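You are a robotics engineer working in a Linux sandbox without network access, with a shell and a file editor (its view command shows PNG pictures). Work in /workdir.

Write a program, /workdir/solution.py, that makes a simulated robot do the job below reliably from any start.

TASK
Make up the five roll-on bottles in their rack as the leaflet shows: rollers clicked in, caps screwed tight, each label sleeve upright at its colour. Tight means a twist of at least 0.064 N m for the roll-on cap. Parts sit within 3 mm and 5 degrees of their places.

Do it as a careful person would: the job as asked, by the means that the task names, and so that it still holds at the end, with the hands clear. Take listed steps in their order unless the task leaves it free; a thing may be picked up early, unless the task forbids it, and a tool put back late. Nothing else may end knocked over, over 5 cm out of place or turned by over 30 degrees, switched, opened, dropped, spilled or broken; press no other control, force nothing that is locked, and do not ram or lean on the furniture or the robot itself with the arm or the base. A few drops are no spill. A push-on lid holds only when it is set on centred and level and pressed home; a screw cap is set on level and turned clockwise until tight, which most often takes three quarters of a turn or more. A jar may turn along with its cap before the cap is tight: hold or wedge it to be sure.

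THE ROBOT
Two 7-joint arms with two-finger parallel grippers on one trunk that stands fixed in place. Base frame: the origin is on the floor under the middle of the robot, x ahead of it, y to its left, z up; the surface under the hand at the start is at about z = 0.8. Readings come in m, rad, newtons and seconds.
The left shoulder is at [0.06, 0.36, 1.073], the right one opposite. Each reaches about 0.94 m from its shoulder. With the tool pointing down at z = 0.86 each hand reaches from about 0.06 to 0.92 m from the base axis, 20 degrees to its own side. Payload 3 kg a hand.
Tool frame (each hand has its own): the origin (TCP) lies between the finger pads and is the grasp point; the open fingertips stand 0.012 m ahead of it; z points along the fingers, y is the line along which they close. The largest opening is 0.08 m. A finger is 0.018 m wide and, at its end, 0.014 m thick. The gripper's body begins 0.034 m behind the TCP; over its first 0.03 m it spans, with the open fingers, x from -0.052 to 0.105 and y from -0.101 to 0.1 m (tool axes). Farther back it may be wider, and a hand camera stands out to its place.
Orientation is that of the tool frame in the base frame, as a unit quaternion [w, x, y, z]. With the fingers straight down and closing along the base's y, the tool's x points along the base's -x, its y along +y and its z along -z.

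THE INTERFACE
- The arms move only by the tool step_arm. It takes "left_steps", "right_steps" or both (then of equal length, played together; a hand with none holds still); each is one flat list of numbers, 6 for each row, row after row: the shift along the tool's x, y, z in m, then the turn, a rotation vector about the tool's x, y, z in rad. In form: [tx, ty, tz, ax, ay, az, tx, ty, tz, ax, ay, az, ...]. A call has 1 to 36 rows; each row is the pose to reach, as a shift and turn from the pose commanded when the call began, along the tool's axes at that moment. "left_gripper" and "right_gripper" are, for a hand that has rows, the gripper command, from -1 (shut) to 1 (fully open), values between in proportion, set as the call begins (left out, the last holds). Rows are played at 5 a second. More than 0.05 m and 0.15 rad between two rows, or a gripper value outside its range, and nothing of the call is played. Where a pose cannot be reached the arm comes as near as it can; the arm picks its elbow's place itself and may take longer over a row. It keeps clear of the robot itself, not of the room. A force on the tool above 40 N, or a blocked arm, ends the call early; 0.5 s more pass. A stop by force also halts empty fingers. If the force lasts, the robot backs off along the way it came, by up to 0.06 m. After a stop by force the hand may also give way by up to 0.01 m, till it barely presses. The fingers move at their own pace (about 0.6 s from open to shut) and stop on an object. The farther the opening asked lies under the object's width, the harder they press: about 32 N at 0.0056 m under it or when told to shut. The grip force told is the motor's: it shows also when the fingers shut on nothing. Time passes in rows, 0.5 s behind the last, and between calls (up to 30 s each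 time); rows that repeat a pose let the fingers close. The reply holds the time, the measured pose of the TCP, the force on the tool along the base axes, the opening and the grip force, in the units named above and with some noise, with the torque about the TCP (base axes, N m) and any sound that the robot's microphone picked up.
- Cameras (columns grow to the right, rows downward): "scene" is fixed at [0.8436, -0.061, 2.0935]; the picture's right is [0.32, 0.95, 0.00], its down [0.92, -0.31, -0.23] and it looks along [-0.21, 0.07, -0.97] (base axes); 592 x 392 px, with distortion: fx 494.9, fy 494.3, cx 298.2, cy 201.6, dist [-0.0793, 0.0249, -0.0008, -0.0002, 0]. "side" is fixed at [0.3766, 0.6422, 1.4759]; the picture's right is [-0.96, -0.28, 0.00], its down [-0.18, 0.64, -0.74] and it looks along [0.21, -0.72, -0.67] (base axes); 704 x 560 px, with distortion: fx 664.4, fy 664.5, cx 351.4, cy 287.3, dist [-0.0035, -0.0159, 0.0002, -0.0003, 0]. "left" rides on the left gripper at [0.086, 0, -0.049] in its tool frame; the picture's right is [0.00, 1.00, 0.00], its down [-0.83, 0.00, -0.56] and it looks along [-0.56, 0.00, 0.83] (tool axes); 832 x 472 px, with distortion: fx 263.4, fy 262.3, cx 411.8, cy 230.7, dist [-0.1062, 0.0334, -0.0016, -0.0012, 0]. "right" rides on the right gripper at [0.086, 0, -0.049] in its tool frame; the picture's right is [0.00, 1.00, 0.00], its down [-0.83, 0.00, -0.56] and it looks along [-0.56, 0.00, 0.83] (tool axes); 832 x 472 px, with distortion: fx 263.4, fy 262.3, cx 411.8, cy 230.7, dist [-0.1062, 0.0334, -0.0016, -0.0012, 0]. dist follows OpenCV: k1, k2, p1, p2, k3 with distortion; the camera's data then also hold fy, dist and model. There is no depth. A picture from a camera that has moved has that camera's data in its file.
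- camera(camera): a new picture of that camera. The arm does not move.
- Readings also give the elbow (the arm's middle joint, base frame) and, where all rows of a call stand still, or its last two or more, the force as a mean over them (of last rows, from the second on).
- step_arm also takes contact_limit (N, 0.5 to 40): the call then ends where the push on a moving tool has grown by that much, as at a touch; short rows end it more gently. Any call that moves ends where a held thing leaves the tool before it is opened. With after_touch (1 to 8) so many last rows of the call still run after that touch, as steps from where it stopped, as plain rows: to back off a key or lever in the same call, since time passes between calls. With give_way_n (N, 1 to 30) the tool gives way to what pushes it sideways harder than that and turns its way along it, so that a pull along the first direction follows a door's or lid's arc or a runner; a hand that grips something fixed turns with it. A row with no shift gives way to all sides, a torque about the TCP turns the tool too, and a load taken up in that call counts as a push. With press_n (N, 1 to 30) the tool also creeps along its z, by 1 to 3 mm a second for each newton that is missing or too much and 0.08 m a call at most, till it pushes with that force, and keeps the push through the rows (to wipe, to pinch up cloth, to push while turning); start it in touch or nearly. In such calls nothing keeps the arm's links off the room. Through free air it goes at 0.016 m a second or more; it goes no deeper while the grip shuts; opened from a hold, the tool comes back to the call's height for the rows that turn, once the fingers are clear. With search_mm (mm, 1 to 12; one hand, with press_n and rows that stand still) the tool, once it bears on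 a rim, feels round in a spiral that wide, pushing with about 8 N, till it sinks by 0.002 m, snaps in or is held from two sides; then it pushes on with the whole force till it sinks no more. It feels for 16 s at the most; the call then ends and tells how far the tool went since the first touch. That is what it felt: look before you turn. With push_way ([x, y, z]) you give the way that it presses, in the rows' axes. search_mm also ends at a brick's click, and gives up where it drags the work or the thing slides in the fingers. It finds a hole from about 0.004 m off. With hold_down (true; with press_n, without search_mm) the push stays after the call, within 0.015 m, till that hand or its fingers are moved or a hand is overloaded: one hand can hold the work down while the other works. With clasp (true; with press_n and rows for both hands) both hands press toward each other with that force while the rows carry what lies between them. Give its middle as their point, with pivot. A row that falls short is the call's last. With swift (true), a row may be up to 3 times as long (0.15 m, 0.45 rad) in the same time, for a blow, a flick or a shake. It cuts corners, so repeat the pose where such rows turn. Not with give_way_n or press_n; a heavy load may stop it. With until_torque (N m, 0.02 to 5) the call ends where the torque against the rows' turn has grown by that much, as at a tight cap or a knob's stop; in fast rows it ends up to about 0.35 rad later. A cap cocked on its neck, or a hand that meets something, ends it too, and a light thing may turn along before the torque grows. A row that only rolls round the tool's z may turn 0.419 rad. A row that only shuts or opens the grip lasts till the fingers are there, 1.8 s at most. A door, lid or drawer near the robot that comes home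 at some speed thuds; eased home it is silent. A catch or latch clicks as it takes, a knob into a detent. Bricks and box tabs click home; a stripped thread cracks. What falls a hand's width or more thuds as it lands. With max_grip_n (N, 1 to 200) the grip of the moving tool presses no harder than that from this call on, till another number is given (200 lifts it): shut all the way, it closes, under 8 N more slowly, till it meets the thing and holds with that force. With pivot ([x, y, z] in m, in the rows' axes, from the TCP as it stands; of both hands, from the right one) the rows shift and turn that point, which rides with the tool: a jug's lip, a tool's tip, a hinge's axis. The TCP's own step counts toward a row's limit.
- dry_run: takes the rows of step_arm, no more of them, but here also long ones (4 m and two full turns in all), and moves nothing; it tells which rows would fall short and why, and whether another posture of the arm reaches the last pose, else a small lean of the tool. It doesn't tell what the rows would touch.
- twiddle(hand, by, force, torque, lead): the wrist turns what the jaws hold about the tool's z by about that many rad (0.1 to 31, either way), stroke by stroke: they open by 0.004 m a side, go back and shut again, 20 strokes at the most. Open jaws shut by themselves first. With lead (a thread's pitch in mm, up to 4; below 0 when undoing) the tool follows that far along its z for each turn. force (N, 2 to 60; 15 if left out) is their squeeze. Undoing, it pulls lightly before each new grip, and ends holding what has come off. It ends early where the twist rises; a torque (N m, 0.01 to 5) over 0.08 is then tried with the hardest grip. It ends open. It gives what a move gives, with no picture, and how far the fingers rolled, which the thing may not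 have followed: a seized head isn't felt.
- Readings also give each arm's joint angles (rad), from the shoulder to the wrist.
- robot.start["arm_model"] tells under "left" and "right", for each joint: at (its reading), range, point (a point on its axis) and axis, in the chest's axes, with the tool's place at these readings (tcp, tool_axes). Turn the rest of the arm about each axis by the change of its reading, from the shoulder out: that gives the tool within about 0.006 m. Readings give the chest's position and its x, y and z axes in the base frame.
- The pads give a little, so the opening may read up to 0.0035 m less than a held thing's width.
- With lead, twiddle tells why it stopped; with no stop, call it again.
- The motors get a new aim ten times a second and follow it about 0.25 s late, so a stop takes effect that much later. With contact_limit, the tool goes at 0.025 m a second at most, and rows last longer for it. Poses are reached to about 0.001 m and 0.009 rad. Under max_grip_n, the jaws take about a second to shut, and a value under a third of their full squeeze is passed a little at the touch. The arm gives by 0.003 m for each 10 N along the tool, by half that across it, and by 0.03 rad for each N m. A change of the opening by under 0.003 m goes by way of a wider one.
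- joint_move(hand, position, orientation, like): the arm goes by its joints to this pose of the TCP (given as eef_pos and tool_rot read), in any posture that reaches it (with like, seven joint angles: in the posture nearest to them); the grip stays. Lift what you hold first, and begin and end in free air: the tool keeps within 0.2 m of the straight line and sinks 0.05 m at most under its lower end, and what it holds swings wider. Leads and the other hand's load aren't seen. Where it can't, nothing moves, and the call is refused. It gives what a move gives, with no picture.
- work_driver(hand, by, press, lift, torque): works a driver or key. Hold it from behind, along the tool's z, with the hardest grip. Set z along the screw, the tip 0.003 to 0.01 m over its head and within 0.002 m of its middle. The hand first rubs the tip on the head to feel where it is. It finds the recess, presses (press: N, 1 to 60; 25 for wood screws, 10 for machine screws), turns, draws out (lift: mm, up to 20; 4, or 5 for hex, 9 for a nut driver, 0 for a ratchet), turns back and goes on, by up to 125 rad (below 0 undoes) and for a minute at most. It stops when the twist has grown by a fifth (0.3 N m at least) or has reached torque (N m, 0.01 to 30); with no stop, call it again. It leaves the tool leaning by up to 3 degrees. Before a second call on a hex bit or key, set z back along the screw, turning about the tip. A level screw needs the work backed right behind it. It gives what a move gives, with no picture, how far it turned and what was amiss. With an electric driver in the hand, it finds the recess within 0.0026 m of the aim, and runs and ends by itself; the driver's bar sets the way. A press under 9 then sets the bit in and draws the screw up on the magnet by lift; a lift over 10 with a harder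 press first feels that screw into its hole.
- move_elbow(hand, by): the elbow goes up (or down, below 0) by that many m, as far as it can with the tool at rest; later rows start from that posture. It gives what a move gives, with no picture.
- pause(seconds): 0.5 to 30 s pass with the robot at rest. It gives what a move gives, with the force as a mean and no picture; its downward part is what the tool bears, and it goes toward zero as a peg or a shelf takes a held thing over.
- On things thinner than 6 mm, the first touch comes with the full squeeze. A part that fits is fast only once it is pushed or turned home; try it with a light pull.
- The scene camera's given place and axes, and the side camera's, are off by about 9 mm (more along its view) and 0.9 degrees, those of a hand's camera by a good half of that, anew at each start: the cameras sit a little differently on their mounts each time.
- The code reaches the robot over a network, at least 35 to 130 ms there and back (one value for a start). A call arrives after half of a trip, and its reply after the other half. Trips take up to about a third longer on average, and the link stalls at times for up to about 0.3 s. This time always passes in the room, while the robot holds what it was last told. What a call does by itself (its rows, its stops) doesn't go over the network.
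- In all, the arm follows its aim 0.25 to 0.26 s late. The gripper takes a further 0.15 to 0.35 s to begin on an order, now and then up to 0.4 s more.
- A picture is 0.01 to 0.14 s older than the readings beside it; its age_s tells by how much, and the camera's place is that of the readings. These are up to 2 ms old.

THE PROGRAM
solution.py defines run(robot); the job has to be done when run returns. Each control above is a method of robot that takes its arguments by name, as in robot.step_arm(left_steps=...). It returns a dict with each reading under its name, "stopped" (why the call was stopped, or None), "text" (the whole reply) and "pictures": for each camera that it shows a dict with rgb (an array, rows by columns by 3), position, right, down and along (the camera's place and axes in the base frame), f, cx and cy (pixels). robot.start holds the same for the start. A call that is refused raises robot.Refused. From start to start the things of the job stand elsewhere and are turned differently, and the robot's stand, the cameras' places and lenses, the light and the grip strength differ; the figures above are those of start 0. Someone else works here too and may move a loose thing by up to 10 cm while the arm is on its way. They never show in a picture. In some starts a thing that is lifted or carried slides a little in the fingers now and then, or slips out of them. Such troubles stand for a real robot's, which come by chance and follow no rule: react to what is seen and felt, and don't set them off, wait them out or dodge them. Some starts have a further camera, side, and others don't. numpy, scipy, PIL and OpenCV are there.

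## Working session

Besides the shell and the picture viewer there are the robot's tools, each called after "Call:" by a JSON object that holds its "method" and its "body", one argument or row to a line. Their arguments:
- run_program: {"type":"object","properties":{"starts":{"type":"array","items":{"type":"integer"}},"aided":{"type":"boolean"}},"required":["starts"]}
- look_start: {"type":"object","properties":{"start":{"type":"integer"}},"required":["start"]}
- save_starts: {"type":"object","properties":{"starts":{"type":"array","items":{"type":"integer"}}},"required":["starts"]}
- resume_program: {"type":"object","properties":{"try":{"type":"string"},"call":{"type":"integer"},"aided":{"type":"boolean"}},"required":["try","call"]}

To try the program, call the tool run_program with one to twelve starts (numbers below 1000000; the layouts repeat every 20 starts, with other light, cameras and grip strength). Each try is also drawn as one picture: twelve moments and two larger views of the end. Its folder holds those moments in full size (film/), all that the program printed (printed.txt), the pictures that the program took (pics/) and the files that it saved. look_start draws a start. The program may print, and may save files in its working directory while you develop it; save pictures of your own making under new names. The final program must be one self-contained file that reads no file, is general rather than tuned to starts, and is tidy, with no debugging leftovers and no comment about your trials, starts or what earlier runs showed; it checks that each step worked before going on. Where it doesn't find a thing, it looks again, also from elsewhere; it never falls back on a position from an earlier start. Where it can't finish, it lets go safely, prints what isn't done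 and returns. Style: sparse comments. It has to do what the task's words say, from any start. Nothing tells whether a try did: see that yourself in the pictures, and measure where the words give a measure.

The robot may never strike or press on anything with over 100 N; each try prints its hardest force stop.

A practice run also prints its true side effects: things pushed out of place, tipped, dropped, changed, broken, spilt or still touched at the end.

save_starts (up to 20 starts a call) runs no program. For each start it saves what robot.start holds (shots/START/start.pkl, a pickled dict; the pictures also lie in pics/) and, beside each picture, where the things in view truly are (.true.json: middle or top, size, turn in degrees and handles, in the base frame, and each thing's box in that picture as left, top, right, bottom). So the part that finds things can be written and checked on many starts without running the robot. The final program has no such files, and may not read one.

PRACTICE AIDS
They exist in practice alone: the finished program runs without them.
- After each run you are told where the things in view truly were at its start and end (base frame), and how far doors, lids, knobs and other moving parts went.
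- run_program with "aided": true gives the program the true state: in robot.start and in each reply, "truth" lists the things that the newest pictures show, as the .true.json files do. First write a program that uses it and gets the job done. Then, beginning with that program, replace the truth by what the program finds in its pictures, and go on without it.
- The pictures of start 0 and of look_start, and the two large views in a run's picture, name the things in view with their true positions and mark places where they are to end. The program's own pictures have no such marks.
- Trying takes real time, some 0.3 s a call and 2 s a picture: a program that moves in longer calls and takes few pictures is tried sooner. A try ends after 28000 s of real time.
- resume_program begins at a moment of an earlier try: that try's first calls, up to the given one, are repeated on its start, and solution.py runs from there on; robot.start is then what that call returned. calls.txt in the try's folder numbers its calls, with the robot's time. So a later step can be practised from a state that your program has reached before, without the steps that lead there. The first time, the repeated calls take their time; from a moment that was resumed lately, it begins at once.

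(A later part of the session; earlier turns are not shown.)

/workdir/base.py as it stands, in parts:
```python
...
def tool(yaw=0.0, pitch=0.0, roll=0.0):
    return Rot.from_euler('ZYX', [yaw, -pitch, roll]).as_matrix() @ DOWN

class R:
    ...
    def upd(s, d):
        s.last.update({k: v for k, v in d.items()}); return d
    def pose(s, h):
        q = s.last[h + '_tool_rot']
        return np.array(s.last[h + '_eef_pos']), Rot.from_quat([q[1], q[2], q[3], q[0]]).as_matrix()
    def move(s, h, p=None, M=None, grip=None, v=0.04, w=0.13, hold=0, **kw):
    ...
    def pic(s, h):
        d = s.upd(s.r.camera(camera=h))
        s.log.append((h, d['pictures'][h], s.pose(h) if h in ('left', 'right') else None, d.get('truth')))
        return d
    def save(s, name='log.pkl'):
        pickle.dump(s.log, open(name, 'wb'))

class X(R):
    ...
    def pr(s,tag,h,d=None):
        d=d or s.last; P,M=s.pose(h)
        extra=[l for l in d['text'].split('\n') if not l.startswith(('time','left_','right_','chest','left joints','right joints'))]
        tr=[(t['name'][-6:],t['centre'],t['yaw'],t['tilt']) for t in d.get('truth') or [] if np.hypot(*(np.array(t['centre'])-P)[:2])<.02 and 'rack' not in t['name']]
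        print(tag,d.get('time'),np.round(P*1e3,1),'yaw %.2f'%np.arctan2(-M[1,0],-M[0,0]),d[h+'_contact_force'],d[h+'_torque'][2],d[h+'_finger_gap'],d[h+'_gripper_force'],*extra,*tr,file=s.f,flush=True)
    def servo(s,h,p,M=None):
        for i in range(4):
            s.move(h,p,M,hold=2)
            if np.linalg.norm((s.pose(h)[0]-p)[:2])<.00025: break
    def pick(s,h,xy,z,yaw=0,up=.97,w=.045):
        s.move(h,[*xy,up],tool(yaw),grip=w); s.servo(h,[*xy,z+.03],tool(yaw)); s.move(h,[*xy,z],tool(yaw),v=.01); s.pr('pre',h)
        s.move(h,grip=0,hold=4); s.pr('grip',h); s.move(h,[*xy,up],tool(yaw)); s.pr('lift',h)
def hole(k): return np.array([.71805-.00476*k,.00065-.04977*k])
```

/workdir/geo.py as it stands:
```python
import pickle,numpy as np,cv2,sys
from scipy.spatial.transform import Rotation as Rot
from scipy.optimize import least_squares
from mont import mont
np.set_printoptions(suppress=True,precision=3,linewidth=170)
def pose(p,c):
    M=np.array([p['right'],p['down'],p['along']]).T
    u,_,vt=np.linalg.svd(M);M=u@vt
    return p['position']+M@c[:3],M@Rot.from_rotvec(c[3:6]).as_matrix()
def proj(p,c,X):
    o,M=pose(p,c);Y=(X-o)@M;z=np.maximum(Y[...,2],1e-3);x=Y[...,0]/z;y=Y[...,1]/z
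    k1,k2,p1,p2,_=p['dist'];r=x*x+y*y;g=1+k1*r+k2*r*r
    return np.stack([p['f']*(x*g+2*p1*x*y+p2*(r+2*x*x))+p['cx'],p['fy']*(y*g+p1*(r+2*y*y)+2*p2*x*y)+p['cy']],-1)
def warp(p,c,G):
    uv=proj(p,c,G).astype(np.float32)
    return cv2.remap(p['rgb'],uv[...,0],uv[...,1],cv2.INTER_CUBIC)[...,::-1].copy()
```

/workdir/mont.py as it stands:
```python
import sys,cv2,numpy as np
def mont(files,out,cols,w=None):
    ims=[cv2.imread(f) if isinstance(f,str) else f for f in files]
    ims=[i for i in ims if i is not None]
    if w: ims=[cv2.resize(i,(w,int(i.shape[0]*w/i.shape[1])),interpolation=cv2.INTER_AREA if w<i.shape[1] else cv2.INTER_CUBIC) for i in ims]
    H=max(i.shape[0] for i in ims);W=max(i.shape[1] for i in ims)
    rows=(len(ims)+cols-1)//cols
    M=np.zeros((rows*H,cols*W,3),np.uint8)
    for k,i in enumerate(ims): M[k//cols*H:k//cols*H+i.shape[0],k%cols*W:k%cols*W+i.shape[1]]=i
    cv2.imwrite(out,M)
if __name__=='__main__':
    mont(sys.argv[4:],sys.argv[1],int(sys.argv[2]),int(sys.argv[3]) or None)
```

Call:
{"method": "run_program", "body": {
  "starts": [0],
  "aided": true
}}

```text
start 0: the program ran to its end; ended at 61 s after 47 calls; force stops 0; side effects: rollon roller0 is still touched; rollon bottle2 is still touched; picture: runs/006_start0/film.png
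truly, at the start (base frame, m): bottle rack middle [0.71, 0.001, 0.814], turned -95.0 degrees; roll-on bottle middle [0.606, 0.111, 0.834], turned 7.0 degrees; purple label sleeve middle [0.614, -0.076, 0.813], turned -91.0 degrees; roll-on bottle middle [0.572, 0.317, 0.834], turned -3.0 degrees; green label sleeve middle [0.546, 0.143, 0.813], turned 60.0 degrees; roll-on bottle middle [0.697, 0.177, 0.834], turned -48.0 degrees; yellow label sleeve middle [0.618, -0.152, 0.813], turned -88.0 degrees; roll-on bottle middle [0.626, 0.267, 0.834], turned -54.0 degrees; pink label sleeve middle [0.618, -0.014, 0.813], turned -83.0 degrees; roll-on bottle middle [0.694, 0.32, 0.834], turned 174.0 degrees; blue label sleeve middle [0.625, 0.058, 0.813], turned -81.0 degrees; roller insert middle [0.521, 0.013, 0.812], turned -92.0 degrees; roll-on cap middle [0.545, -0.134, 0.816], turned -62.0 degrees; roller insert middle [0.671, 0.233, 0.812], turned -124.0 degrees; roll-on cap middle [0.514, -0.233, 0.816], turned 37.0 degrees; roller insert middle [0.652, 0.174, 0.812], turned -43.0 degrees
truly, at the end (base frame, m): bottle rack middle [0.71, 0.001, 0.814], turned -95.0 degrees; roll-on bottle middle [0.606, 0.111, 0.834], turned 7.0 degrees; purple label sleeve middle [0.614, -0.076, 0.813], turned -91.0 degrees; roll-on bottle middle [0.572, 0.317, 0.834], turned -3.0 degrees; green label sleeve middle [0.546, 0.143, 0.813], turned 60.0 degrees; roll-on bottle middle [0.718, 0.0, 0.842], turned -48.0 degrees; yellow label sleeve middle [0.618, -0.152, 0.813], turned -88.0 degrees; roll-on bottle middle [0.626, 0.267, 0.834], turned -54.0 degrees; pink label sleeve middle [0.618, -0.014, 0.813], turned -83.0 degrees; roll-on bottle middle [0.694, 0.32, 0.834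], turned 174.0 degrees; blue label sleeve middle [0.625, 0.058, 0.813], turned -81.0 degrees; roller insert middle [0.719, 0.0, 0.886], turned -92.0 degrees; roll-on cap middle [0.545, -0.134, 0.816], turned -62.0 degrees; roller insert middle [0.671, 0.233, 0.812], turned -124.0 degrees; roll-on cap middle [0.514, -0.233, 0.816], turned 37.0 degrees; roller insert middle [0.652, 0.174, 0.812], turned -43.0 degrees
```

```bash
cd /workdir; cat runs/006_start0/out.txt
```

```text
pre 10.0 [697.  176.8 843.2] yaw -0.00 [0.6, 0.1, 0.7] 0.02 0.0447 0.0 ('bottle', [0.697, 0.177, 0.834], -48.0, 0)
grip 12.0 [697.  176.8 843. ] yaw -0.00 [0.6, 0.5, -0.1] 0.05 0.0235 32.1 ('bottle', [0.697, 0.177, 0.834], -48.0, 0)
lift 13.4 [696.6 176.7 968.9] yaw -0.00 [0.6, -0.1, -0.6] -0.03 0.0235 32.0 ('bottle', [0.696, 0.177, 0.96], -48.0, 0)
above 20.1 [7.174e+02 1.000e-01 8.769e+02] yaw -0.00 [-0.4, -0.2, -0.3] -0.02 0.0235 31.8 ('bottle', [0.717, 0.0, 0.868], -48.0, 0)
down 23.0 [718.2   1.2 850.9] yaw -0.00 [0.1, -0.4, -0.2] -0.01 0.0235 32.0 stopped in row 11 (left hand): the force on the tool changed by as much as was asked; the commanded pose now lies on the row's line, as far along as the tool got ('bottle', [0.718, 0.001, 0.842], -48.0, 0)
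down 24.1 [718.2   1.2 850.9] yaw -0.00 [1.0, -0.1, 0.5] -0.03 0.0235 32.4 stopped in row 3 (left hand): the force on the tool changed by as much as was asked; the commanded pose now lies on the row's line, as far along as the tool got ('bottle', [0.718, 0.001, 0.842], -48.0, 0)
down 25.2 [718.2   1.1 850.9] yaw -0.00 [0.6, -1.2, 1.1] 0.02 0.0235 32.0 stopped in row 3 (left hand): the force on the tool changed by as much as was asked; the commanded pose now lies on the row's line, as far along as the tool got ('bottle', [0.718, 0.001, 0.842], -48.0, 0)
open 27.2 [718.2   1.1 850.9] yaw -0.00 [0.4, 0.3, 0.5] 0.02 0.0402 0.1 ('bottle', [0.718, 0.001, 0.842], -48.0, 0)
pre 39.0 [520.5  13.7 815.3] yaw -0.00 [0.8, 0.4, 0.2] 0.03 0.0452 0.1 ('insert', [0.521, 0.013, 0.812], -92.0, 0)
grip 41.2 [520.8  13.8 815.1] yaw -0.00 [-0.9, -0.2, -0.5] -0.01 0.0143 32.3 ('insert', [0.521, 0.014, 0.813], -92.0, 0)
lift 42.6 [520.5  13.2 969.6] yaw -0.00 [0.3, 0.0, -0.1] -0.03 0.0143 32.3 ('insert', [0.52, 0.013, 0.967], -92.0, 0)
above 49.2 [717.6   1.4 900.3] yaw -0.00 [-0.6, 0.6, -0.3] 0.0 0.0143 31.9 ('bottle', [0.718, 0.001, 0.842], -48.0, 0) ('insert', [0.718, 0.001, 0.898], -92.0, 0)
down 51.3 [7.180e+02 6.000e-01 8.883e+02] yaw -0.00 [-1.0, 0.1, 0.1] -0.01 0.0143 32.4 stopped in row 7 (left hand): the force on the tool changed by as much as was asked; the commanded pose now lies on the row's line, as far along as the tool got ('bottle', [0.718, 0.001, 0.842], -48.0, 0) ('insert', [0.718, 0.001, 0.886], -92.0, 0)
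push 52.6 [7.180e+02 6.000e-01 8.883e+02] yaw -0.00 [0.5, 0.1, 2.9] 0.04 0.0143 32.3 ('bottle', [0.718, 0.001, 0.842], -48.0, 0) ('insert', [0.718, 0.001, 0.886], -92.0, 0)
push 53.8 [7.182e+02 5.000e-01 8.882e+02] yaw -0.00 [-0.8, 0.4, 3.8] 0.0 0.0143 31.6 ('bottle', [0.718, 0.001, 0.842], -48.0, 0) ('insert', [0.718, 0.001, 0.886], -92.0, 0)
push 55.0 [7.184e+02 4.000e-01 8.882e+02] yaw -0.00 [-0.1, 0.1, 6.2] 0.0 0.0143 31.5 ('bottle', [0.718, 0.001, 0.842], -48.0, 0) ('insert', [0.718, 0.0, 0.886], -92.0, 0)
push 56.1 [7.189e+02 2.000e-01 8.881e+02] yaw -0.00 [-0.6, 1.2, 8.6] 0.05 0.0143 31.9 ('bottle', [0.718, 0.001, 0.842], -48.0, 1) ('insert', [0.719, 0.0, 0.886], -92.0, 0)
push 57.4 [7.185e+02 3.000e-01 8.881e+02] yaw 0.00 [-0.4, 0.3, 8.7] 0.0 0.0143 32.3 ('bottle', [0.718, 0.001, 0.842], -48.0, 0) ('insert', [0.718, 0.0, 0.886], -92.0, 0)
push 58.6 [7.184e+02 3.000e-01 8.880e+02] yaw 0.00 [-1.0, 0.9, 9.4] 0.02 0.0143 31.8 ('bottle', [0.718, 0.001, 0.842], -48.0, 0) ('insert', [0.718, 0.0, 0.886], -92.0, 0)
push 59.8 [7.185e+02 2.000e-01 8.880e+02] yaw 0.00 [0.2, 0.2, 10.4] -0.02 0.0143 32.1 ('bottle', [0.718, 0.0, 0.842], -48.0, 0) ('insert', [0.718, 0.0, 0.886], -92.0, 0)
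push 61.0 [718.7  -0.  888. ] yaw 0.00 [-1.0, 0.4, 12.4] -0.03 0.0143 31.7 ('bottle', [0.718, 0.0, 0.842], -48.0, 0) ('insert', [0.719, 0.0, 0.886], -92.0, 0)
```

```bash
cd /workdir; sed -i 's/^DOWN = /np.set_printoptions(suppress=True)\nDOWN = /' base.py; cat base.py > solution.py; cat >> solution.py <<'E'

def run(robot):
    r = X(robot); h='left'; H=hole(0)
    r.upd(robot.pause(seconds=.5)); r.pr('start',h)
    for n in (14,18,22,26,30):
        r.upd(robot.step_arm(left_steps=[0]*6*8,press_n=n)); r.pr('press%d'%n,h)
        if r.pose(h)[0][2]<.884: break
    r.upd(robot.step_arm(left_steps=[0]*6*8,press_n=n)); r.pr('press%d'%n,h)
    r.pic(h)
    r.upd(robot.step_arm(left_steps=[0]*6*4,left_gripper=0)); r.pr('open',h); r.move(h,[*H,.91]); r.pic(h); r.pr('up',h); r.move(h,[*H,.97])
    r.pick(h,(.545,-.134),.822,0)
    r.move(h,[*H,.97],tool()); r.servo(h,[*H,.92],tool()); r.pr('above',h); r.pic(h)
    r.move(h,[*H,.87],tool(),v=.003,contact_limit=4); r.pr('down',h); r.pic(h)
    r.save()
E
```

```text
(no output)
```

Call:
{"method": "resume_program", "body": {
  "try": "006_start0",
  "call": 46,
  "aided": true
}}

```text
start 0: the program ran to its end; ended at 99 s after 26 calls; force stops 0; side effects: rollon cap0 is still touched; picture: runs/007_start0/film.png
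truly, at the start (base frame, m): bottle rack middle [0.71, 0.001, 0.814], turned -95.0 degrees; roll-on bottle middle [0.606, 0.111, 0.834], turned 7.0 degrees; purple label sleeve middle [0.614, -0.076, 0.813], turned -91.0 degrees; roll-on bottle middle [0.572, 0.317, 0.834], turned -3.0 degrees; green label sleeve middle [0.546, 0.143, 0.813], turned 60.0 degrees; roll-on bottle middle [0.697, 0.177, 0.834], turned -48.0 degrees; yellow label sleeve middle [0.618, -0.152, 0.813], turned -88.0 degrees; roll-on bottle middle [0.626, 0.267, 0.834], turned -54.0 degrees; pink label sleeve middle [0.618, -0.014, 0.813], turned -83.0 degrees; roll-on bottle middle [0.694, 0.32, 0.834], turned 174.0 degrees; blue label sleeve middle [0.625, 0.058, 0.813], turned -81.0 degrees; roller insert middle [0.521, 0.013, 0.812], turned -92.0 degrees; roll-on cap middle [0.545, -0.134, 0.816], turned -62.0 degrees; roller insert middle [0.671, 0.233, 0.812], turned -124.0 degrees; roll-on cap middle [0.514, -0.233, 0.816], turned 37.0 degrees; roller insert middle [0.652, 0.174, 0.812], turned -43.0 degrees
truly, at the end (base frame, m): bottle rack middle [0.71, 0.001, 0.814], turned -95.0 degrees; roll-on bottle middle [0.606, 0.111, 0.834], turned 7.0 degrees; purple label sleeve middle [0.614, -0.076, 0.813], turned -91.0 degrees; roll-on bottle middle [0.572, 0.317, 0.834], turned -3.0 degrees; green label sleeve middle [0.546, 0.143, 0.813], turned 60.0 degrees; roll-on bottle middle [0.719, 0.0, 0.842], turned -49.0 degrees; yellow label sleeve middle [0.618, -0.152, 0.813], turned -88.0 degrees; roll-on bottle middle [0.626, 0.267, 0.834], turned -54.0 degrees; pink label sleeve middle [0.618, -0.014, 0.813], turned -83.0 degrees; roll-on bottle middle [0.694, 0.32, 0.834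], turned 174.0 degrees; blue label sleeve middle [0.625, 0.058, 0.813], turned -81.0 degrees; roller insert middle [0.719, 0.0, 0.881], turned -100.0 degrees; roll-on cap middle [0.719, 0.0, 0.887], turned -62.0 degrees; roller insert middle [0.671, 0.233, 0.812], turned -124.0 degrees; roll-on cap middle [0.514, -0.233, 0.816], turned 37.0 degrees; roller insert middle [0.652, 0.174, 0.812], turned -43.0 degrees
```

```bash
cd /workdir; d=$(ls -d runs/* | tail -1); echo $d; cut -c1-330 $d/out.txt; tail -3 $d/calls.txt
```

```text
runs/007_start0
start 62.0 [718.8  -0.  888.1] yaw 0.00 [0.2, 1.3, 13.2] 0.0 0.0144 32.3 ('bottle', [0.718, 0.0, 0.842], -48.0, 0) ('insert', [0.719, 0.0, 0.886], -92.0, 0)
press14 64.2 [718.9  -0.2 888.1] yaw 0.00 [-0.7, 0.7, 14.3] -0.01 0.0144 32.0 ('bottle', [0.719, 0.0, 0.842], -48.0, 0) ('insert', [0.719, 0.0, 0.886], -92.0, 0)
press18 66.5 [719.2  -0.5 888. ] yaw 0.00 [-0.9, 1.2, 17.1] 0.02 0.0144 32.1 ('bottle', [0.719, 0.0, 0.842], -48.0, 1) ('insert', [0.719, -0.001, 0.886], -92.0, 0)
press22 68.7 [719.3  -0.6 888. ] yaw 0.00 [-1.5, 1.4, 22.2] 0.01 0.0144 32.0 ('bottle', [0.719, 0.0, 0.842], -48.0, 1) ('insert', [0.719, -0.001, 0.886], -92.0, 1)
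press26 70.9 [719.8  -1.  887.9] yaw 0.00 [-2.9, 2.7, 26.3] 0.03 0.0144 32.3 ('bottle', [0.719, 0.0, 0.842], -48.0, 1) ('insert', [0.72, -0.001, 0.886], -92.0, 1)
press30 73.1 [720.   -0.9 887.9] yaw 0.00 [-3.7, 1.5, 29.9] -0.01 0.0144 32.6 ('bottle', [0.719, 0.0, 0.842], -48.0, 1) ('insert', [0.72, -0.001, 0.886], -92.0, 1)
press30 75.3 [719.9  -0.9 887.8] yaw 0.00 [-2.6, 2.4, 31.1] 0.01 0.0144 32.4 ('bottle', [0.719, 0.0, 0.842], -48.0, 1) ('insert', [0.72, -0.001, 0.886], -92.0, 1)
open 78.2 [720.4  -0.8 888.5] yaw 0.00 [0.8, -0.8, -0.4] 0.01 0.0403 0.1 ('bottle', [0.719, 0.0, 0.842], -49.0, 0) ('insert', [0.719, 0.0, 0.881], -100.0, 0)
up 79.0 [715.7   2.1 889.4] yaw 0.00 [0.1, -0.5, -0.9] 0.0 0.0403 0.0 taken ('bottle', [0.719, 0.0, 0.842], -49.0, 0) ('insert', [0.719, 0.0, 0.881], -100.0, 0)
pre 88.5 [ 545.1 -134.4  825. ] yaw -0.00 [-1.9, 1.5, 5.5] 0.02 0.0456 0.1 ('on cap', [0.545, -0.134, 0.816], -62.0, 0)
grip 90.5 [ 544.9 -134.5  825.1] yaw -0.01 [-2.0, 1.2, 5.4] -0.01 0.0231 31.8 ('on cap', [0.546, -0.135, 0.816], -62.0, 0)
lift 91.9 [ 545.3 -133.6  967.3] yaw 0.00 [-0.1, 0.5, -0.1] 0.0 0.0231 31.7 ('on cap', [0.546, -0.133, 0.958], -62.0, 0)
above 96.3 [718.1   0.8 920. ] yaw 0.00 [0.1, 0.5, 0.0] 0.01 0.0231 31.5 ('bottle', [0.719, 0.0, 0.842], -49.0, 0) ('insert', [0.719, 0.0, 0.881], -100.0, 0) ('on cap', [0.719, 0.001, 0.911], -62.0, 0)
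down 99.1 [718.    0.  895.8] yaw 0.00 [-0.6, 0.7, -0.3] -0.03 0.0231 32.0 stopped in row 11 (left hand): the force on the tool changed by as much as was asked; the commanded pose now lies on the row's line, as far along as the tool got ('bottle', [0.719, 0.0, 0.842], -49.0, 0) ('insert', [0.719, 0.0, 0.881], -100.0, 0) ('on cap
70 96.4 s camera
71 99.1 s step_arm
72 99.2 s camera
```

```bash
cd /workdir; python3 - <<'E'
from geo import *
L=pickle.load(open('runs/006_start0/log.pkl','rb'));L2=pickle.load(open('runs/007_start0/log.pkl','rb'));L3=pickle.load(open('runs/004_start0/log.pkl','rb'))
ims=[l[1]['rgb'][::-1,::-1,::-1][50:270,330:510] for l in (L[0],L[1],L[2],L2[1],L2[2],L2[3],L3[15],L3[10])]
mont(ims,'tmp/a.png',4,450)
E
```

```text
(no output)
```

View /workdir/tmp/a.png

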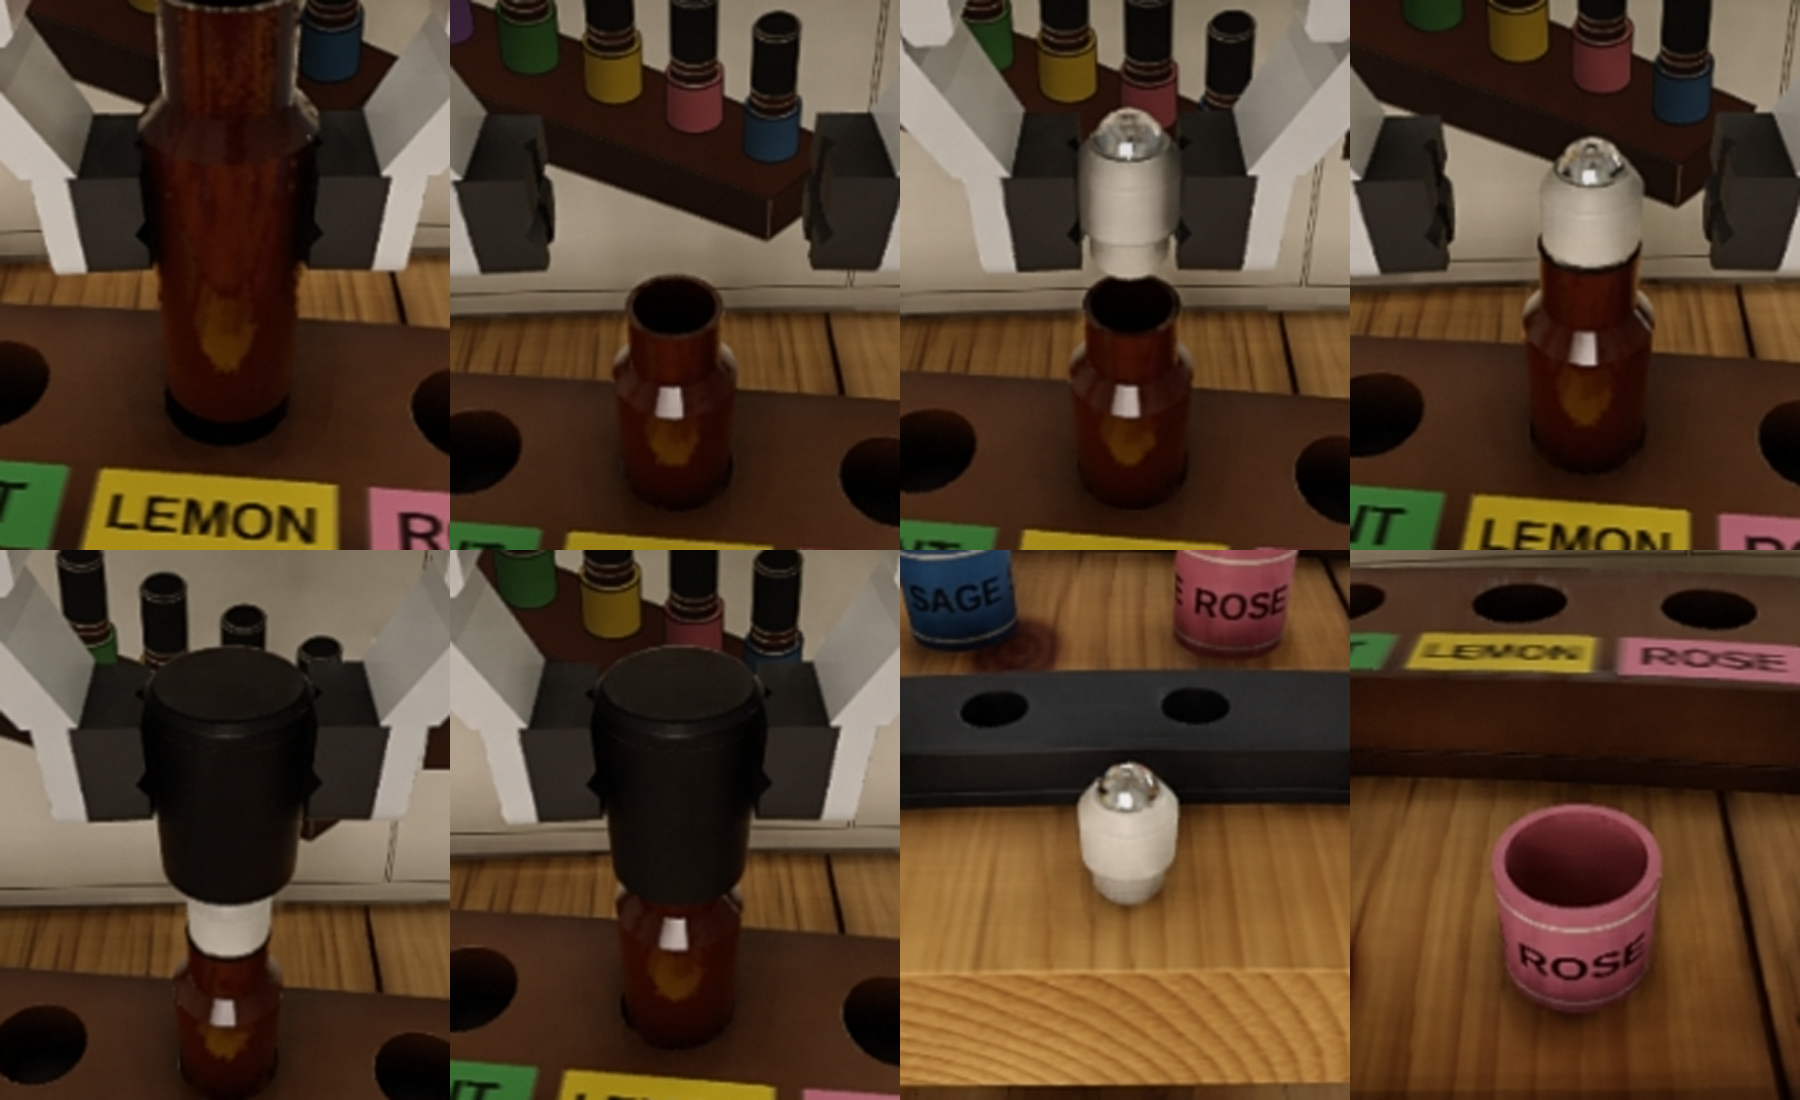

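```bash
cd /workdir; sed -i "s/extra=\[l for l/extra=[l.replace('the force on the tool changed by as much as was asked; the commanded pose now lies on the row\\\\'s line, as far along as the tool got','CONTACT') for l/" base.py; cat base.py > solution.py; cat >> solution.py <<'E'

def run(robot):
    r = X(robot); h='left'; H=hole(0)
    r.upd(robot.pause(seconds=.5)); r.pr('start',h)
    r.move(h,[*H,.93],tool(),grip=0,hold=3); r.servo(h,[*H,.912],tool()); r.pr('above',h)
    for n in (3,8,14,20,26,32):
        r.move(h,[*H,.87],tool(),v=.002,contact_limit=n); r.pr('press%d'%n,h)
    r.move(h,[*H,.915]); r.pr('up',h); r.move(h,grip=.04,hold=3); r.move(h,[*H,.89]); r.pic(h);  r.move(h,[*H,.97])
    r.pick(h,(.514,-.233),.822,0)
    r.move(h,[*H,.97],tool()); r.servo(h,[*H,.92],tool()); r.pr('above',h)
    r.move(h,[*H,.87],tool(),v=.003,contact_limit=4); r.pr('down',h)
    for i in range(4):
        r.upd(robot.twiddle(hand=h,by=3.0,torque=.08,lead=2.0)); r.pr('twiddle',h)
    r.pic(h)
    r.save()
E
```

```text
(no output)
```

Call:
{"method": "resume_program", "body": {
  "try": "007_start0",
  "call": 58,
  "aided": true
}}

```text
start 0: the program ran to its end; ended at 202 s after 34 calls; force stops 0; side effects: none; picture: runs/008_start0/film.png
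truly, at the start (base frame, m): bottle rack middle [0.71, 0.001, 0.814], turned -95.0 degrees; roll-on bottle middle [0.606, 0.111, 0.834], turned 7.0 degrees; purple label sleeve middle [0.614, -0.076, 0.813], turned -91.0 degrees; roll-on bottle middle [0.572, 0.317, 0.834], turned -3.0 degrees; green label sleeve middle [0.546, 0.143, 0.813], turned 60.0 degrees; roll-on bottle middle [0.697, 0.177, 0.834], turned -48.0 degrees; yellow label sleeve middle [0.618, -0.152, 0.813], turned -88.0 degrees; roll-on bottle middle [0.626, 0.267, 0.834], turned -54.0 degrees; pink label sleeve middle [0.618, -0.014, 0.813], turned -83.0 degrees; roll-on bottle middle [0.694, 0.32, 0.834], turned 174.0 degrees; blue label sleeve middle [0.625, 0.058, 0.813], turned -81.0 degrees; roller insert middle [0.521, 0.013, 0.812], turned -92.0 degrees; roll-on cap middle [0.545, -0.134, 0.816], turned -62.0 degrees; roller insert middle [0.671, 0.233, 0.812], turned -124.0 degrees; roll-on cap middle [0.514, -0.233, 0.816], turned 37.0 degrees; roller insert middle [0.652, 0.174, 0.812], turned -43.0 degrees
truly, at the end (base frame, m): bottle rack middle [0.708, 0.001, 0.814], turned -96.0 degrees; roll-on bottle middle [0.606, 0.111, 0.834], turned 7.0 degrees; purple label sleeve middle [0.614, -0.076, 0.813], turned -91.0 degrees; roll-on bottle middle [0.572, 0.317, 0.834], turned -3.0 degrees; green label sleeve middle [0.546, 0.143, 0.813], turned 60.0 degrees; roll-on bottle middle [0.716, 0.001, 0.842], turned 138.0 degrees; yellow label sleeve middle [0.618, -0.152, 0.813], turned -88.0 degrees; roll-on bottle middle [0.626, 0.267, 0.834], turned -54.0 degrees; pink label sleeve middle [0.618, -0.014, 0.813], turned -83.0 degrees; roll-on bottle middle [0.694, 0.32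, 0.834], turned 174.0 degrees; blue label sleeve middle [0.625, 0.058, 0.813], turned -81.0 degrees; roller insert middle [0.716, 0.001, 0.88], turned 87.0 degrees; roll-on cap middle [0.545, -0.134, 0.816], turned -62.0 degrees; roller insert middle [0.671, 0.233, 0.812], turned -124.0 degrees; roll-on cap middle [0.716, 0.001, 0.885], turned 75.0 degrees; roller insert middle [0.652, 0.174, 0.812], turned -43.0 degrees
```

```bash
cd /workdir; d=$(ls -d runs/* | tail -1); echo $d; cut -c1-530 $d/out.txt; tail -7 $d/calls.txt
```

```text
runs/008_start0
start 81.3 [718.7   1.  969.7] yaw 0.00 [-0.2, 1.0, -0.2] -0.01 0.0402 0.1 ('bottle', [0.719, 0.0, 0.842], -49.0, 0) ('insert', [0.719, 0.0, 0.881], -100.0, 0)
above 87.6 [718.1   1.1 912.1] yaw 0.00 [-0.5, 0.4, 0.9] 0.04 0.0 22.4 ('bottle', [0.719, 0.0, 0.842], -49.0, 0) ('insert', [0.719, 0.0, 0.881], -100.0, 0)
press3 89.4 [717.5   0.9 904.9] yaw 0.00 [-0.4, 0.2, 0.8] 0.01 0.0 22.5 heard: snap stopped in row 6 (left hand): CONTACT ('bottle', [0.719, 0.0, 0.842], -49.0, 0) ('insert', [0.719, 0.0, 0.88], -100.0, 0)
press8 91.0 [718.8   0.1 904.5] yaw 0.00 [1.2, 1.2, 1.3] -0.04 0.0 22.9 stopped in row 5 (left hand): CONTACT ('bottle', [0.719, 0.0, 0.842], -49.0, 0) ('insert', [0.718, 0.0, 0.88], -100.0, 0)
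press14 93.0 [718.1   0.9 904.4] yaw 0.00 [0.5, -0.4, 2.1] 0.01 0.0 22.8 stopped in row 7 (left hand): CONTACT ('bottle', [0.718, 0.0, 0.842], -49.0, 0) ('insert', [0.718, 0.001, 0.88], -100.0, 1)
press20 95.5 [718.6  -0.  904.5] yaw -0.01 [-0.4, -0.1, 2.6] 0.04 0.0 22.4 stopped in row 9 (left hand): CONTACT ('bottle', [0.718, 0.0, 0.842], -49.0, 1) ('insert', [0.718, 0.0, 0.88], -100.0, 1)
press26 98.3 [719.5  -0.4 904.2] yaw 0.00 [-0.4, 0.4, 4.1] -0.01 0.0 22.6 stopped in row 11 (left hand): CONTACT ('bottle', [0.719, 0.0, 0.842], -48.0, 0) ('insert', [0.719, 0.0, 0.88], -99.0, 0)
press32 101.8 [722.   -1.6 904.2] yaw 0.00 [0.2, -0.5, 6.4] 0.0 0.0 22.1 stopped in row 14 (left hand): CONTACT ('bottle', [0.719, 0.0, 0.842], -48.0, 0) ('insert', [0.719, 0.0, 0.88], -99.0, 0)
up 102.7 [716.5   0.6 913.3] yaw 0.00 [0.1, -0.1, -0.3] -0.01 0.0 23.1 ('bottle', [0.719, 0.0, 0.842], -48.0, 0) ('insert', [0.719, 0.0, 0.88], -99.0, 0)
pre 113.0 [ 513.3 -233.   821.3] yaw -0.00 [-0.7, -0.6, -1.0] 0.0 0.0454 0.0 ('on cap', [0.514, -0.233, 0.816], 37.0, 0)
grip 115.0 [ 513.2 -233.2  821.7] yaw -0.00 [-0.4, 0.3, -0.7] 0.04 0.0229 32.1 ('on cap', [0.514, -0.233, 0.816], 37.0, 0)
lift 116.4 [ 515.8 -233.7  969.9] yaw -0.00 [-0.2, -0.1, -1.4] 0.01 0.0229 32.2 ('on cap', [0.516, -0.234, 0.963], 37.0, 1)
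above 125.1 [717.2   0.6 920.3] yaw 0.00 [0.1, 0.0, -0.3] 0.02 0.0229 32.0 ('bottle', [0.719, 0.0, 0.842], -48.0, 0) ('insert', [0.719, 0.0, 0.88], -99.0, 0) ('on cap', [0.718, 0.001, 0.913], 38.0, 0)
down 128.1 [718.4   0.7 893.4] yaw 0.00 [-0.1, -0.5, -0.2] 0.02 0.0229 31.7 stopped in row 12 (left hand): CONTACT ('bottle', [0.719, 0.0, 0.842], -48.0, 0) ('insert', [0.719, 0.001, 0.88], -99.0, 0) ('on cap', [0.719, 0.001, 0.887], 38.0, 0)
twiddle 136.4 [717.    1.4 892.6] yaw -3.00 [-0.2, -0.7, -0.6] -0.02 0.0374 0.1 fingers rolled: 3.002 strokes: 2 ('bottle', [0.717, 0.001, 0.842], -135.0, 0) ('insert', [0.717, 0.001, 0.88], 174.0, 0) ('on cap', [0.717, 0.001, 0.886], -134.0, 0)
twiddle 153.3 [715.7   1.6 892.5] yaw 2.37 [0.0, 0.6, -0.1] -0.02 0.0371 0.1 fingers rolled: 3.002 strokes: 2 ('bottle', [0.716, 0.001, 0.842], 75.0, 0) ('insert', [0.716, 0.001, 0.88], 24.0, 0) ('on cap', [0.716, 0.001, 0.886], 55.0, 0)
twiddle 177.6 [715.9   1.9 892.5] yaw 2.50 [0.3, -0.2, 0.1] 0.01 0.0372 0.1 fingers rolled: 3.002 strokes: 3 ('bottle', [0.716, 0.0, 0.842], -66.0, 0) ('insert', [0.716, 0.0, 0.88], -117.0, 0) ('on cap', [0.716, 0.0, 0.885], -116.0, 0)
twiddle 202.2 [715.    1.8 892. ] yaw 2.63 [0.9, 0.9, 0.1] 0.0 0.0368 0.0 fingers rolled: 3.002 strokes: 3 ('bottle', [0.716, 0.001, 0.842], 138.0, 0) ('insert', [0.716, 0.001, 0.88], 87.0, 0) ('on cap', [0.716, 0.001, 0.885], 75.0, 0)
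86 125.1 s step_arm
87 128.1 s step_arm
88 136.4 s twiddle
89 153.3 s twiddle
90 177.6 s twiddle
91 202.2 s twiddle
92 202.3 s camera
```

```bash
cd /workdir; cat base.py > solution.py; cat >> solution.py <<'E'

def run(robot):
    r = X(robot); h='left'; H=hole(0)
    r.upd(robot.pause(seconds=.5)); r.pr('start',h)
    def rel(tag):
        d=r.last;P,M=r.pose(h)
        T={t['name']:t for t in d['truth'] if np.hypot(*(np.array(t['centre'])-P)[:2])<.02}
        b,c=T['roll-on bottle'],T['roll-on cap']
        print(tag,d['time'],np.round(P*1e3,1),d[h+'_contact_force'],d[h+'_torque'][2],'bottle',b['yaw'],'cap',c['yaw'],'turned',(86-c['yaw']+b['yaw'])%360,c['centre'],c['tilt'],d['stopped'],d.get('heard'),file=r.f,flush=True)
    for stroke in range(3):
        r.move(h,grip=.036,hold=3); r.move(h,[*H,.896],tool(0)); r.servo(h,[*H,.892],tool(1.5)); r.move(h,grip=0,hold=4); rel('regrip')
        r.upd(robot.step_arm(left_steps=[0]*6*6,press_n=20)); rel('press')
        for k in range(6):
            r.upd(robot.step_arm(left_steps=sum(([0,0,0,0,0,.125*(i+1)] for i in range(4)),[]),press_n=20)); rel('turn')
    r.upd(robot.pause(seconds=2)); rel('pause')
    r.pic(h)
    r.save()
E
```

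```text
(no output)
```

Call:
{"method": "resume_program", "body": {
  "try": "008_start0",
  "call": 87,
  "aided": true
}}

```text
start 0: the program ran to its end; ended at 198 s after 42 calls; force stops 0; side effects: rollon cap1 is still touched; picture: runs/009_start0/film.png
truly, at the start (base frame, m): bottle rack middle [0.71, 0.001, 0.814], turned -95.0 degrees; roll-on bottle middle [0.606, 0.111, 0.834], turned 7.0 degrees; purple label sleeve middle [0.614, -0.076, 0.813], turned -91.0 degrees; roll-on bottle middle [0.572, 0.317, 0.834], turned -3.0 degrees; green label sleeve middle [0.546, 0.143, 0.813], turned 60.0 degrees; roll-on bottle middle [0.697, 0.177, 0.834], turned -48.0 degrees; yellow label sleeve middle [0.618, -0.152, 0.813], turned -88.0 degrees; roll-on bottle middle [0.626, 0.267, 0.834], turned -54.0 degrees; pink label sleeve middle [0.618, -0.014, 0.813], turned -83.0 degrees; roll-on bottle middle [0.694, 0.32, 0.834], turned 174.0 degrees; blue label sleeve middle [0.625, 0.058, 0.813], turned -81.0 degrees; roller insert middle [0.521, 0.013, 0.812], turned -92.0 degrees; roll-on cap middle [0.545, -0.134, 0.816], turned -62.0 degrees; roller insert middle [0.671, 0.233, 0.812], turned -124.0 degrees; roll-on cap middle [0.514, -0.233, 0.816], turned 37.0 degrees; roller insert middle [0.652, 0.174, 0.812], turned -43.0 degrees
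truly, at the end (base frame, m): bottle rack middle [0.711, 0.001, 0.814], turned -95.0 degrees; roll-on bottle middle [0.606, 0.111, 0.834], turned 7.0 degrees; purple label sleeve middle [0.614, -0.076, 0.813], turned -91.0 degrees; roll-on bottle middle [0.572, 0.317, 0.834], turned -3.0 degrees; green label sleeve middle [0.546, 0.143, 0.813], turned 60.0 degrees; roll-on bottle middle [0.72, -0.001, 0.842], turned -58.0 degrees; yellow label sleeve middle [0.618, -0.152, 0.813], turned -88.0 degrees; roll-on bottle middle [0.626, 0.267, 0.834], turned -54.0 degrees; pink label sleeve middle [0.618, -0.014, 0.813], turned -83.0 degrees; roll-on bottle middle [0.694, 0.32, 0.834], turned 174.0 degrees; blue label sleeve middle [0.625, 0.058, 0.813], turned -81.0 degrees; roller insert middle [0.72, -0.001, 0.88], turned -109.0 degrees; roll-on cap middle [0.545, -0.134, 0.816], turned -62.0 degrees; roller insert middle [0.671, 0.233, 0.812], turned -124.0 degrees; roll-on cap middle [0.72, -0.001, 0.882], turned -118.0 degrees; roller insert middle [0.652, 0.174, 0.812], turned -43.0 degrees
```

```bash
cd /workdir; d=$(ls -d runs/* | tail -1); echo $d; cut -c1-330 $d/out.txt
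```

```text
runs/009_start0
start 127.7 [718.1   0.8 892.1] yaw 0.00 [0.8, 0.0, -0.6] 0.01 0.0229 31.7 ('bottle', [0.719, 0.001, 0.842], -48.0, 0) ('insert', [0.718, 0.001, 0.88], -99.0, 0) ('on cap', [0.718, 0.001, 0.887], 37.0, 0)
regrip 139.1 [718.    0.9 892.2] [0.1, -0.3, 0.7] -0.04 bottle -48.0 cap 37.0 turned 1.0 [0.718, 0.0, 0.887] 0 None None
press 140.9 [719.2  -0.4 891.7] [-2.0, 1.8, 20.1] -0.02 bottle -48.0 cap 38.0 turned 0.0 [0.719, -0.001, 0.886] 1 None None
turn 142.3 [719.2  -0.8 891.4] [-2.3, 0.3, 19.4] 0.01 bottle -48.0 cap 9.0 turned 29.0 [0.719, -0.001, 0.886] 1 None None
turn 143.7 [719.2  -0.7 891.1] [-0.5, -0.4, 18.3] -0.05 bottle -49.0 cap -19.0 turned 56.0 [0.719, -0.001, 0.886] 1 None None
turn 145.1 [719.8  -0.2 890.7] [-2.8, 0.9, 21.8] -0.02 bottle -49.0 cap -47.0 turned 84.0 [0.719, 0.0, 0.885] 0 None None
turn 146.6 [719.8  -0.7 890.4] [-1.6, 0.9, 19.3] -0.03 bottle -49.0 cap -76.0 turned 113.0 [0.719, -0.001, 0.885] 0 None None
turn 148.0 [719.9  -1.3 890.3] [-0.7, 0.2, 18.8] 0.0 bottle -50.0 cap -104.0 turned 140.0 [0.719, -0.001, 0.885] 0 None None
turn 149.4 [719.5  -1.6 890.1] [-1.6, 1.1, 21.0] 0.05 bottle -50.0 cap -133.0 turned 169.0 [0.719, -0.001, 0.885] 0 None None
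regrip 160.6 [718.2   0.5 891.9] [0.5, 0.0, -0.5] 0.0 bottle -50.0 cap -133.0 turned 169.0 [0.718, 0.0, 0.885] 0 None None
press 162.4 [720.   -0.6 891. ] [-2.0, 1.5, 19.0] 0.0 bottle -51.0 cap -133.0 turned 168.0 [0.72, -0.001, 0.885] 1 None None
turn 163.8 [720.   -1.  890.7] [-2.4, 1.9, 20.1] -0.01 bottle -51.0 cap -162.0 turned 197.0 [0.72, -0.001, 0.885] 0 None None
turn 165.1 [720.   -1.  890.7] [-2.3, 1.7, 19.2] 0.02 bottle -52.0 cap 170.0 turned 224.0 [0.72, -0.001, 0.884] 1 None None
turn 166.8 [720.3  -0.8 890.3] [-1.6, 1.1, 19.0] 0.02 bottle -52.0 cap 140.0 turned 254.0 [0.72, -0.001, 0.884] 0 None None
turn 168.2 [720.4  -1.1 889.9] [-1.5, 0.6, 19.3] -0.01 bottle -53.0 cap 112.0 turned 281.0 [0.72, -0.001, 0.884] 0 None None
turn 169.6 [720.   -1.5 889.6] [-2.1, -0.1, 19.3] -0.01 bottle -54.0 cap 83.0 turned 309.0 [0.72, -0.001, 0.884] 0 None None
turn 171.0 [720.2  -1.4 889.1] [-2.4, -0.5, 19.3] 0.0 bottle -54.0 cap 54.0 turned 338.0 [0.72, -0.001, 0.883] 0 None None
regrip 185.1 [717.5   0.3 892.1] [1.1, -0.2, 0.0] 0.0 bottle -54.0 cap 54.0 turned 338.0 [0.718, 0.0, 0.884] 1 None None
press 186.9 [719.4  -0.7 891.3] [-1.7, 0.8, 19.5] 0.02 bottle -54.0 cap 54.0 turned 338.0 [0.72, -0.001, 0.883] 0 None None
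turn 188.3 [719.6  -1.1 891. ] [-1.4, -0.4, 19.7] -0.01 bottle -55.0 cap 25.0 turned 6.0 [0.72, -0.001, 0.883] 1 None None
turn 189.7 [720.2  -0.8 890.7] [-0.5, 2.2, 19.4] 0.01 bottle -56.0 cap -4.0 turned 34.0 [0.72, -0.001, 0.883] 0 None None
turn 191.1 [720.4  -0.7 890.2] [-0.8, -0.2, 18.4] 0.02 bottle -56.0 cap -33.0 turned 63.0 [0.72, -0.001, 0.883] 0 None None
turn 192.7 [719.9  -1.  890. ] [0.5, 0.0, 17.8] -0.03 bottle -57.0 cap -61.0 turned 90.0 [0.72, -0.001, 0.882] 0 None None
turn 194.1 [719.9  -1.2 889.7] [0.0, -0.8, 18.7] 0.04 bottle -57.0 cap -90.0 turned 119.0 [0.72, -0.001, 0.882] 1 None None
turn 195.4 [720.1  -0.7 889.3] [-0.5, -0.4, 19.7] -0.03 bottle -58.0 cap -118.0 turned 146.0 [0.72, -0.001, 0.882] 0 None None
pause 198.1 [720.1  -0.7 889.2] [-1.0, -0.3, 20.1] 0.03 bottle -58.0 cap -118.0 turned 146.0 [0.72, -0.001, 0.882] 0 None None
```

```bash
cd /workdir; tail -2 runs/009_start0/calls.txt; sed -i 's/for stroke in range(3)/for stroke in range(2)/; s/for k in range(6):/for k in range(10):/; s/.125\*(i+1)\] for i in range(4))/.1*min(3,i+1)] for i in range(7))/' solution.py
```

```text
128 198.1 s pause
129 198.1 s camera
```

Call:
{"method": "resume_program", "body": {
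  "try": "009_start0",
  "call": 128,
  "aided": true
}}

```text
start 0: the program ran to its end; ended at 269 s after 35 calls; force stops 0; side effects: rollon cap1 is still touched; picture: runs/010_start0/film.png
truly, at the start (base frame, m): bottle rack middle [0.71, 0.001, 0.814], turned -95.0 degrees; roll-on bottle middle [0.606, 0.111, 0.834], turned 7.0 degrees; purple label sleeve middle [0.614, -0.076, 0.813], turned -91.0 degrees; roll-on bottle middle [0.572, 0.317, 0.834], turned -3.0 degrees; green label sleeve middle [0.546, 0.143, 0.813], turned 60.0 degrees; roll-on bottle middle [0.697, 0.177, 0.834], turned -48.0 degrees; yellow label sleeve middle [0.618, -0.152, 0.813], turned -88.0 degrees; roll-on bottle middle [0.626, 0.267, 0.834], turned -54.0 degrees; pink label sleeve middle [0.618, -0.014, 0.813], turned -83.0 degrees; roll-on bottle middle [0.694, 0.32, 0.834], turned 174.0 degrees; blue label sleeve middle [0.625, 0.058, 0.813], turned -81.0 degrees; roller insert middle [0.521, 0.013, 0.812], turned -92.0 degrees; roll-on cap middle [0.545, -0.134, 0.816], turned -62.0 degrees; roller insert middle [0.671, 0.233, 0.812], turned -124.0 degrees; roll-on cap middle [0.514, -0.233, 0.816], turned 37.0 degrees; roller insert middle [0.652, 0.174, 0.812], turned -43.0 degrees
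truly, at the end (base frame, m): bottle rack middle [0.712, 0.001, 0.814], turned -95.0 degrees; roll-on bottle middle [0.606, 0.111, 0.834], turned 7.0 degrees; purple label sleeve middle [0.614, -0.076, 0.813], turned -91.0 degrees; roll-on bottle middle [0.572, 0.317, 0.834], turned -3.0 degrees; green label sleeve middle [0.546, 0.143, 0.813], turned 60.0 degrees; roll-on bottle middle [0.721, 0.0, 0.842], turned 174.0 degrees; yellow label sleeve middle [0.618, -0.152, 0.813], turned -88.0 degrees; roll-on bottle middle [0.626, 0.267, 0.834], turned -54.0 degrees; pink label sleeve middle [0.618, -0.014, 0.813], turned -83.0 degrees; roll-on bottle middle [0.694, 0.32, 0.834], turned 174.0 degrees; blue label sleeve middle [0.625, 0.058, 0.813], turned -81.0 degrees; roller insert middle [0.72, 0.0, 0.88], turned 123.0 degrees; roll-on cap middle [0.545, -0.134, 0.816], turned -62.0 degrees; roller insert middle [0.671, 0.233, 0.812], turned -124.0 degrees; roll-on cap middle [0.72, 0.0, 0.88], turned -100.0 degrees; roller insert middle [0.652, 0.174, 0.812], turned -43.0 degrees
```

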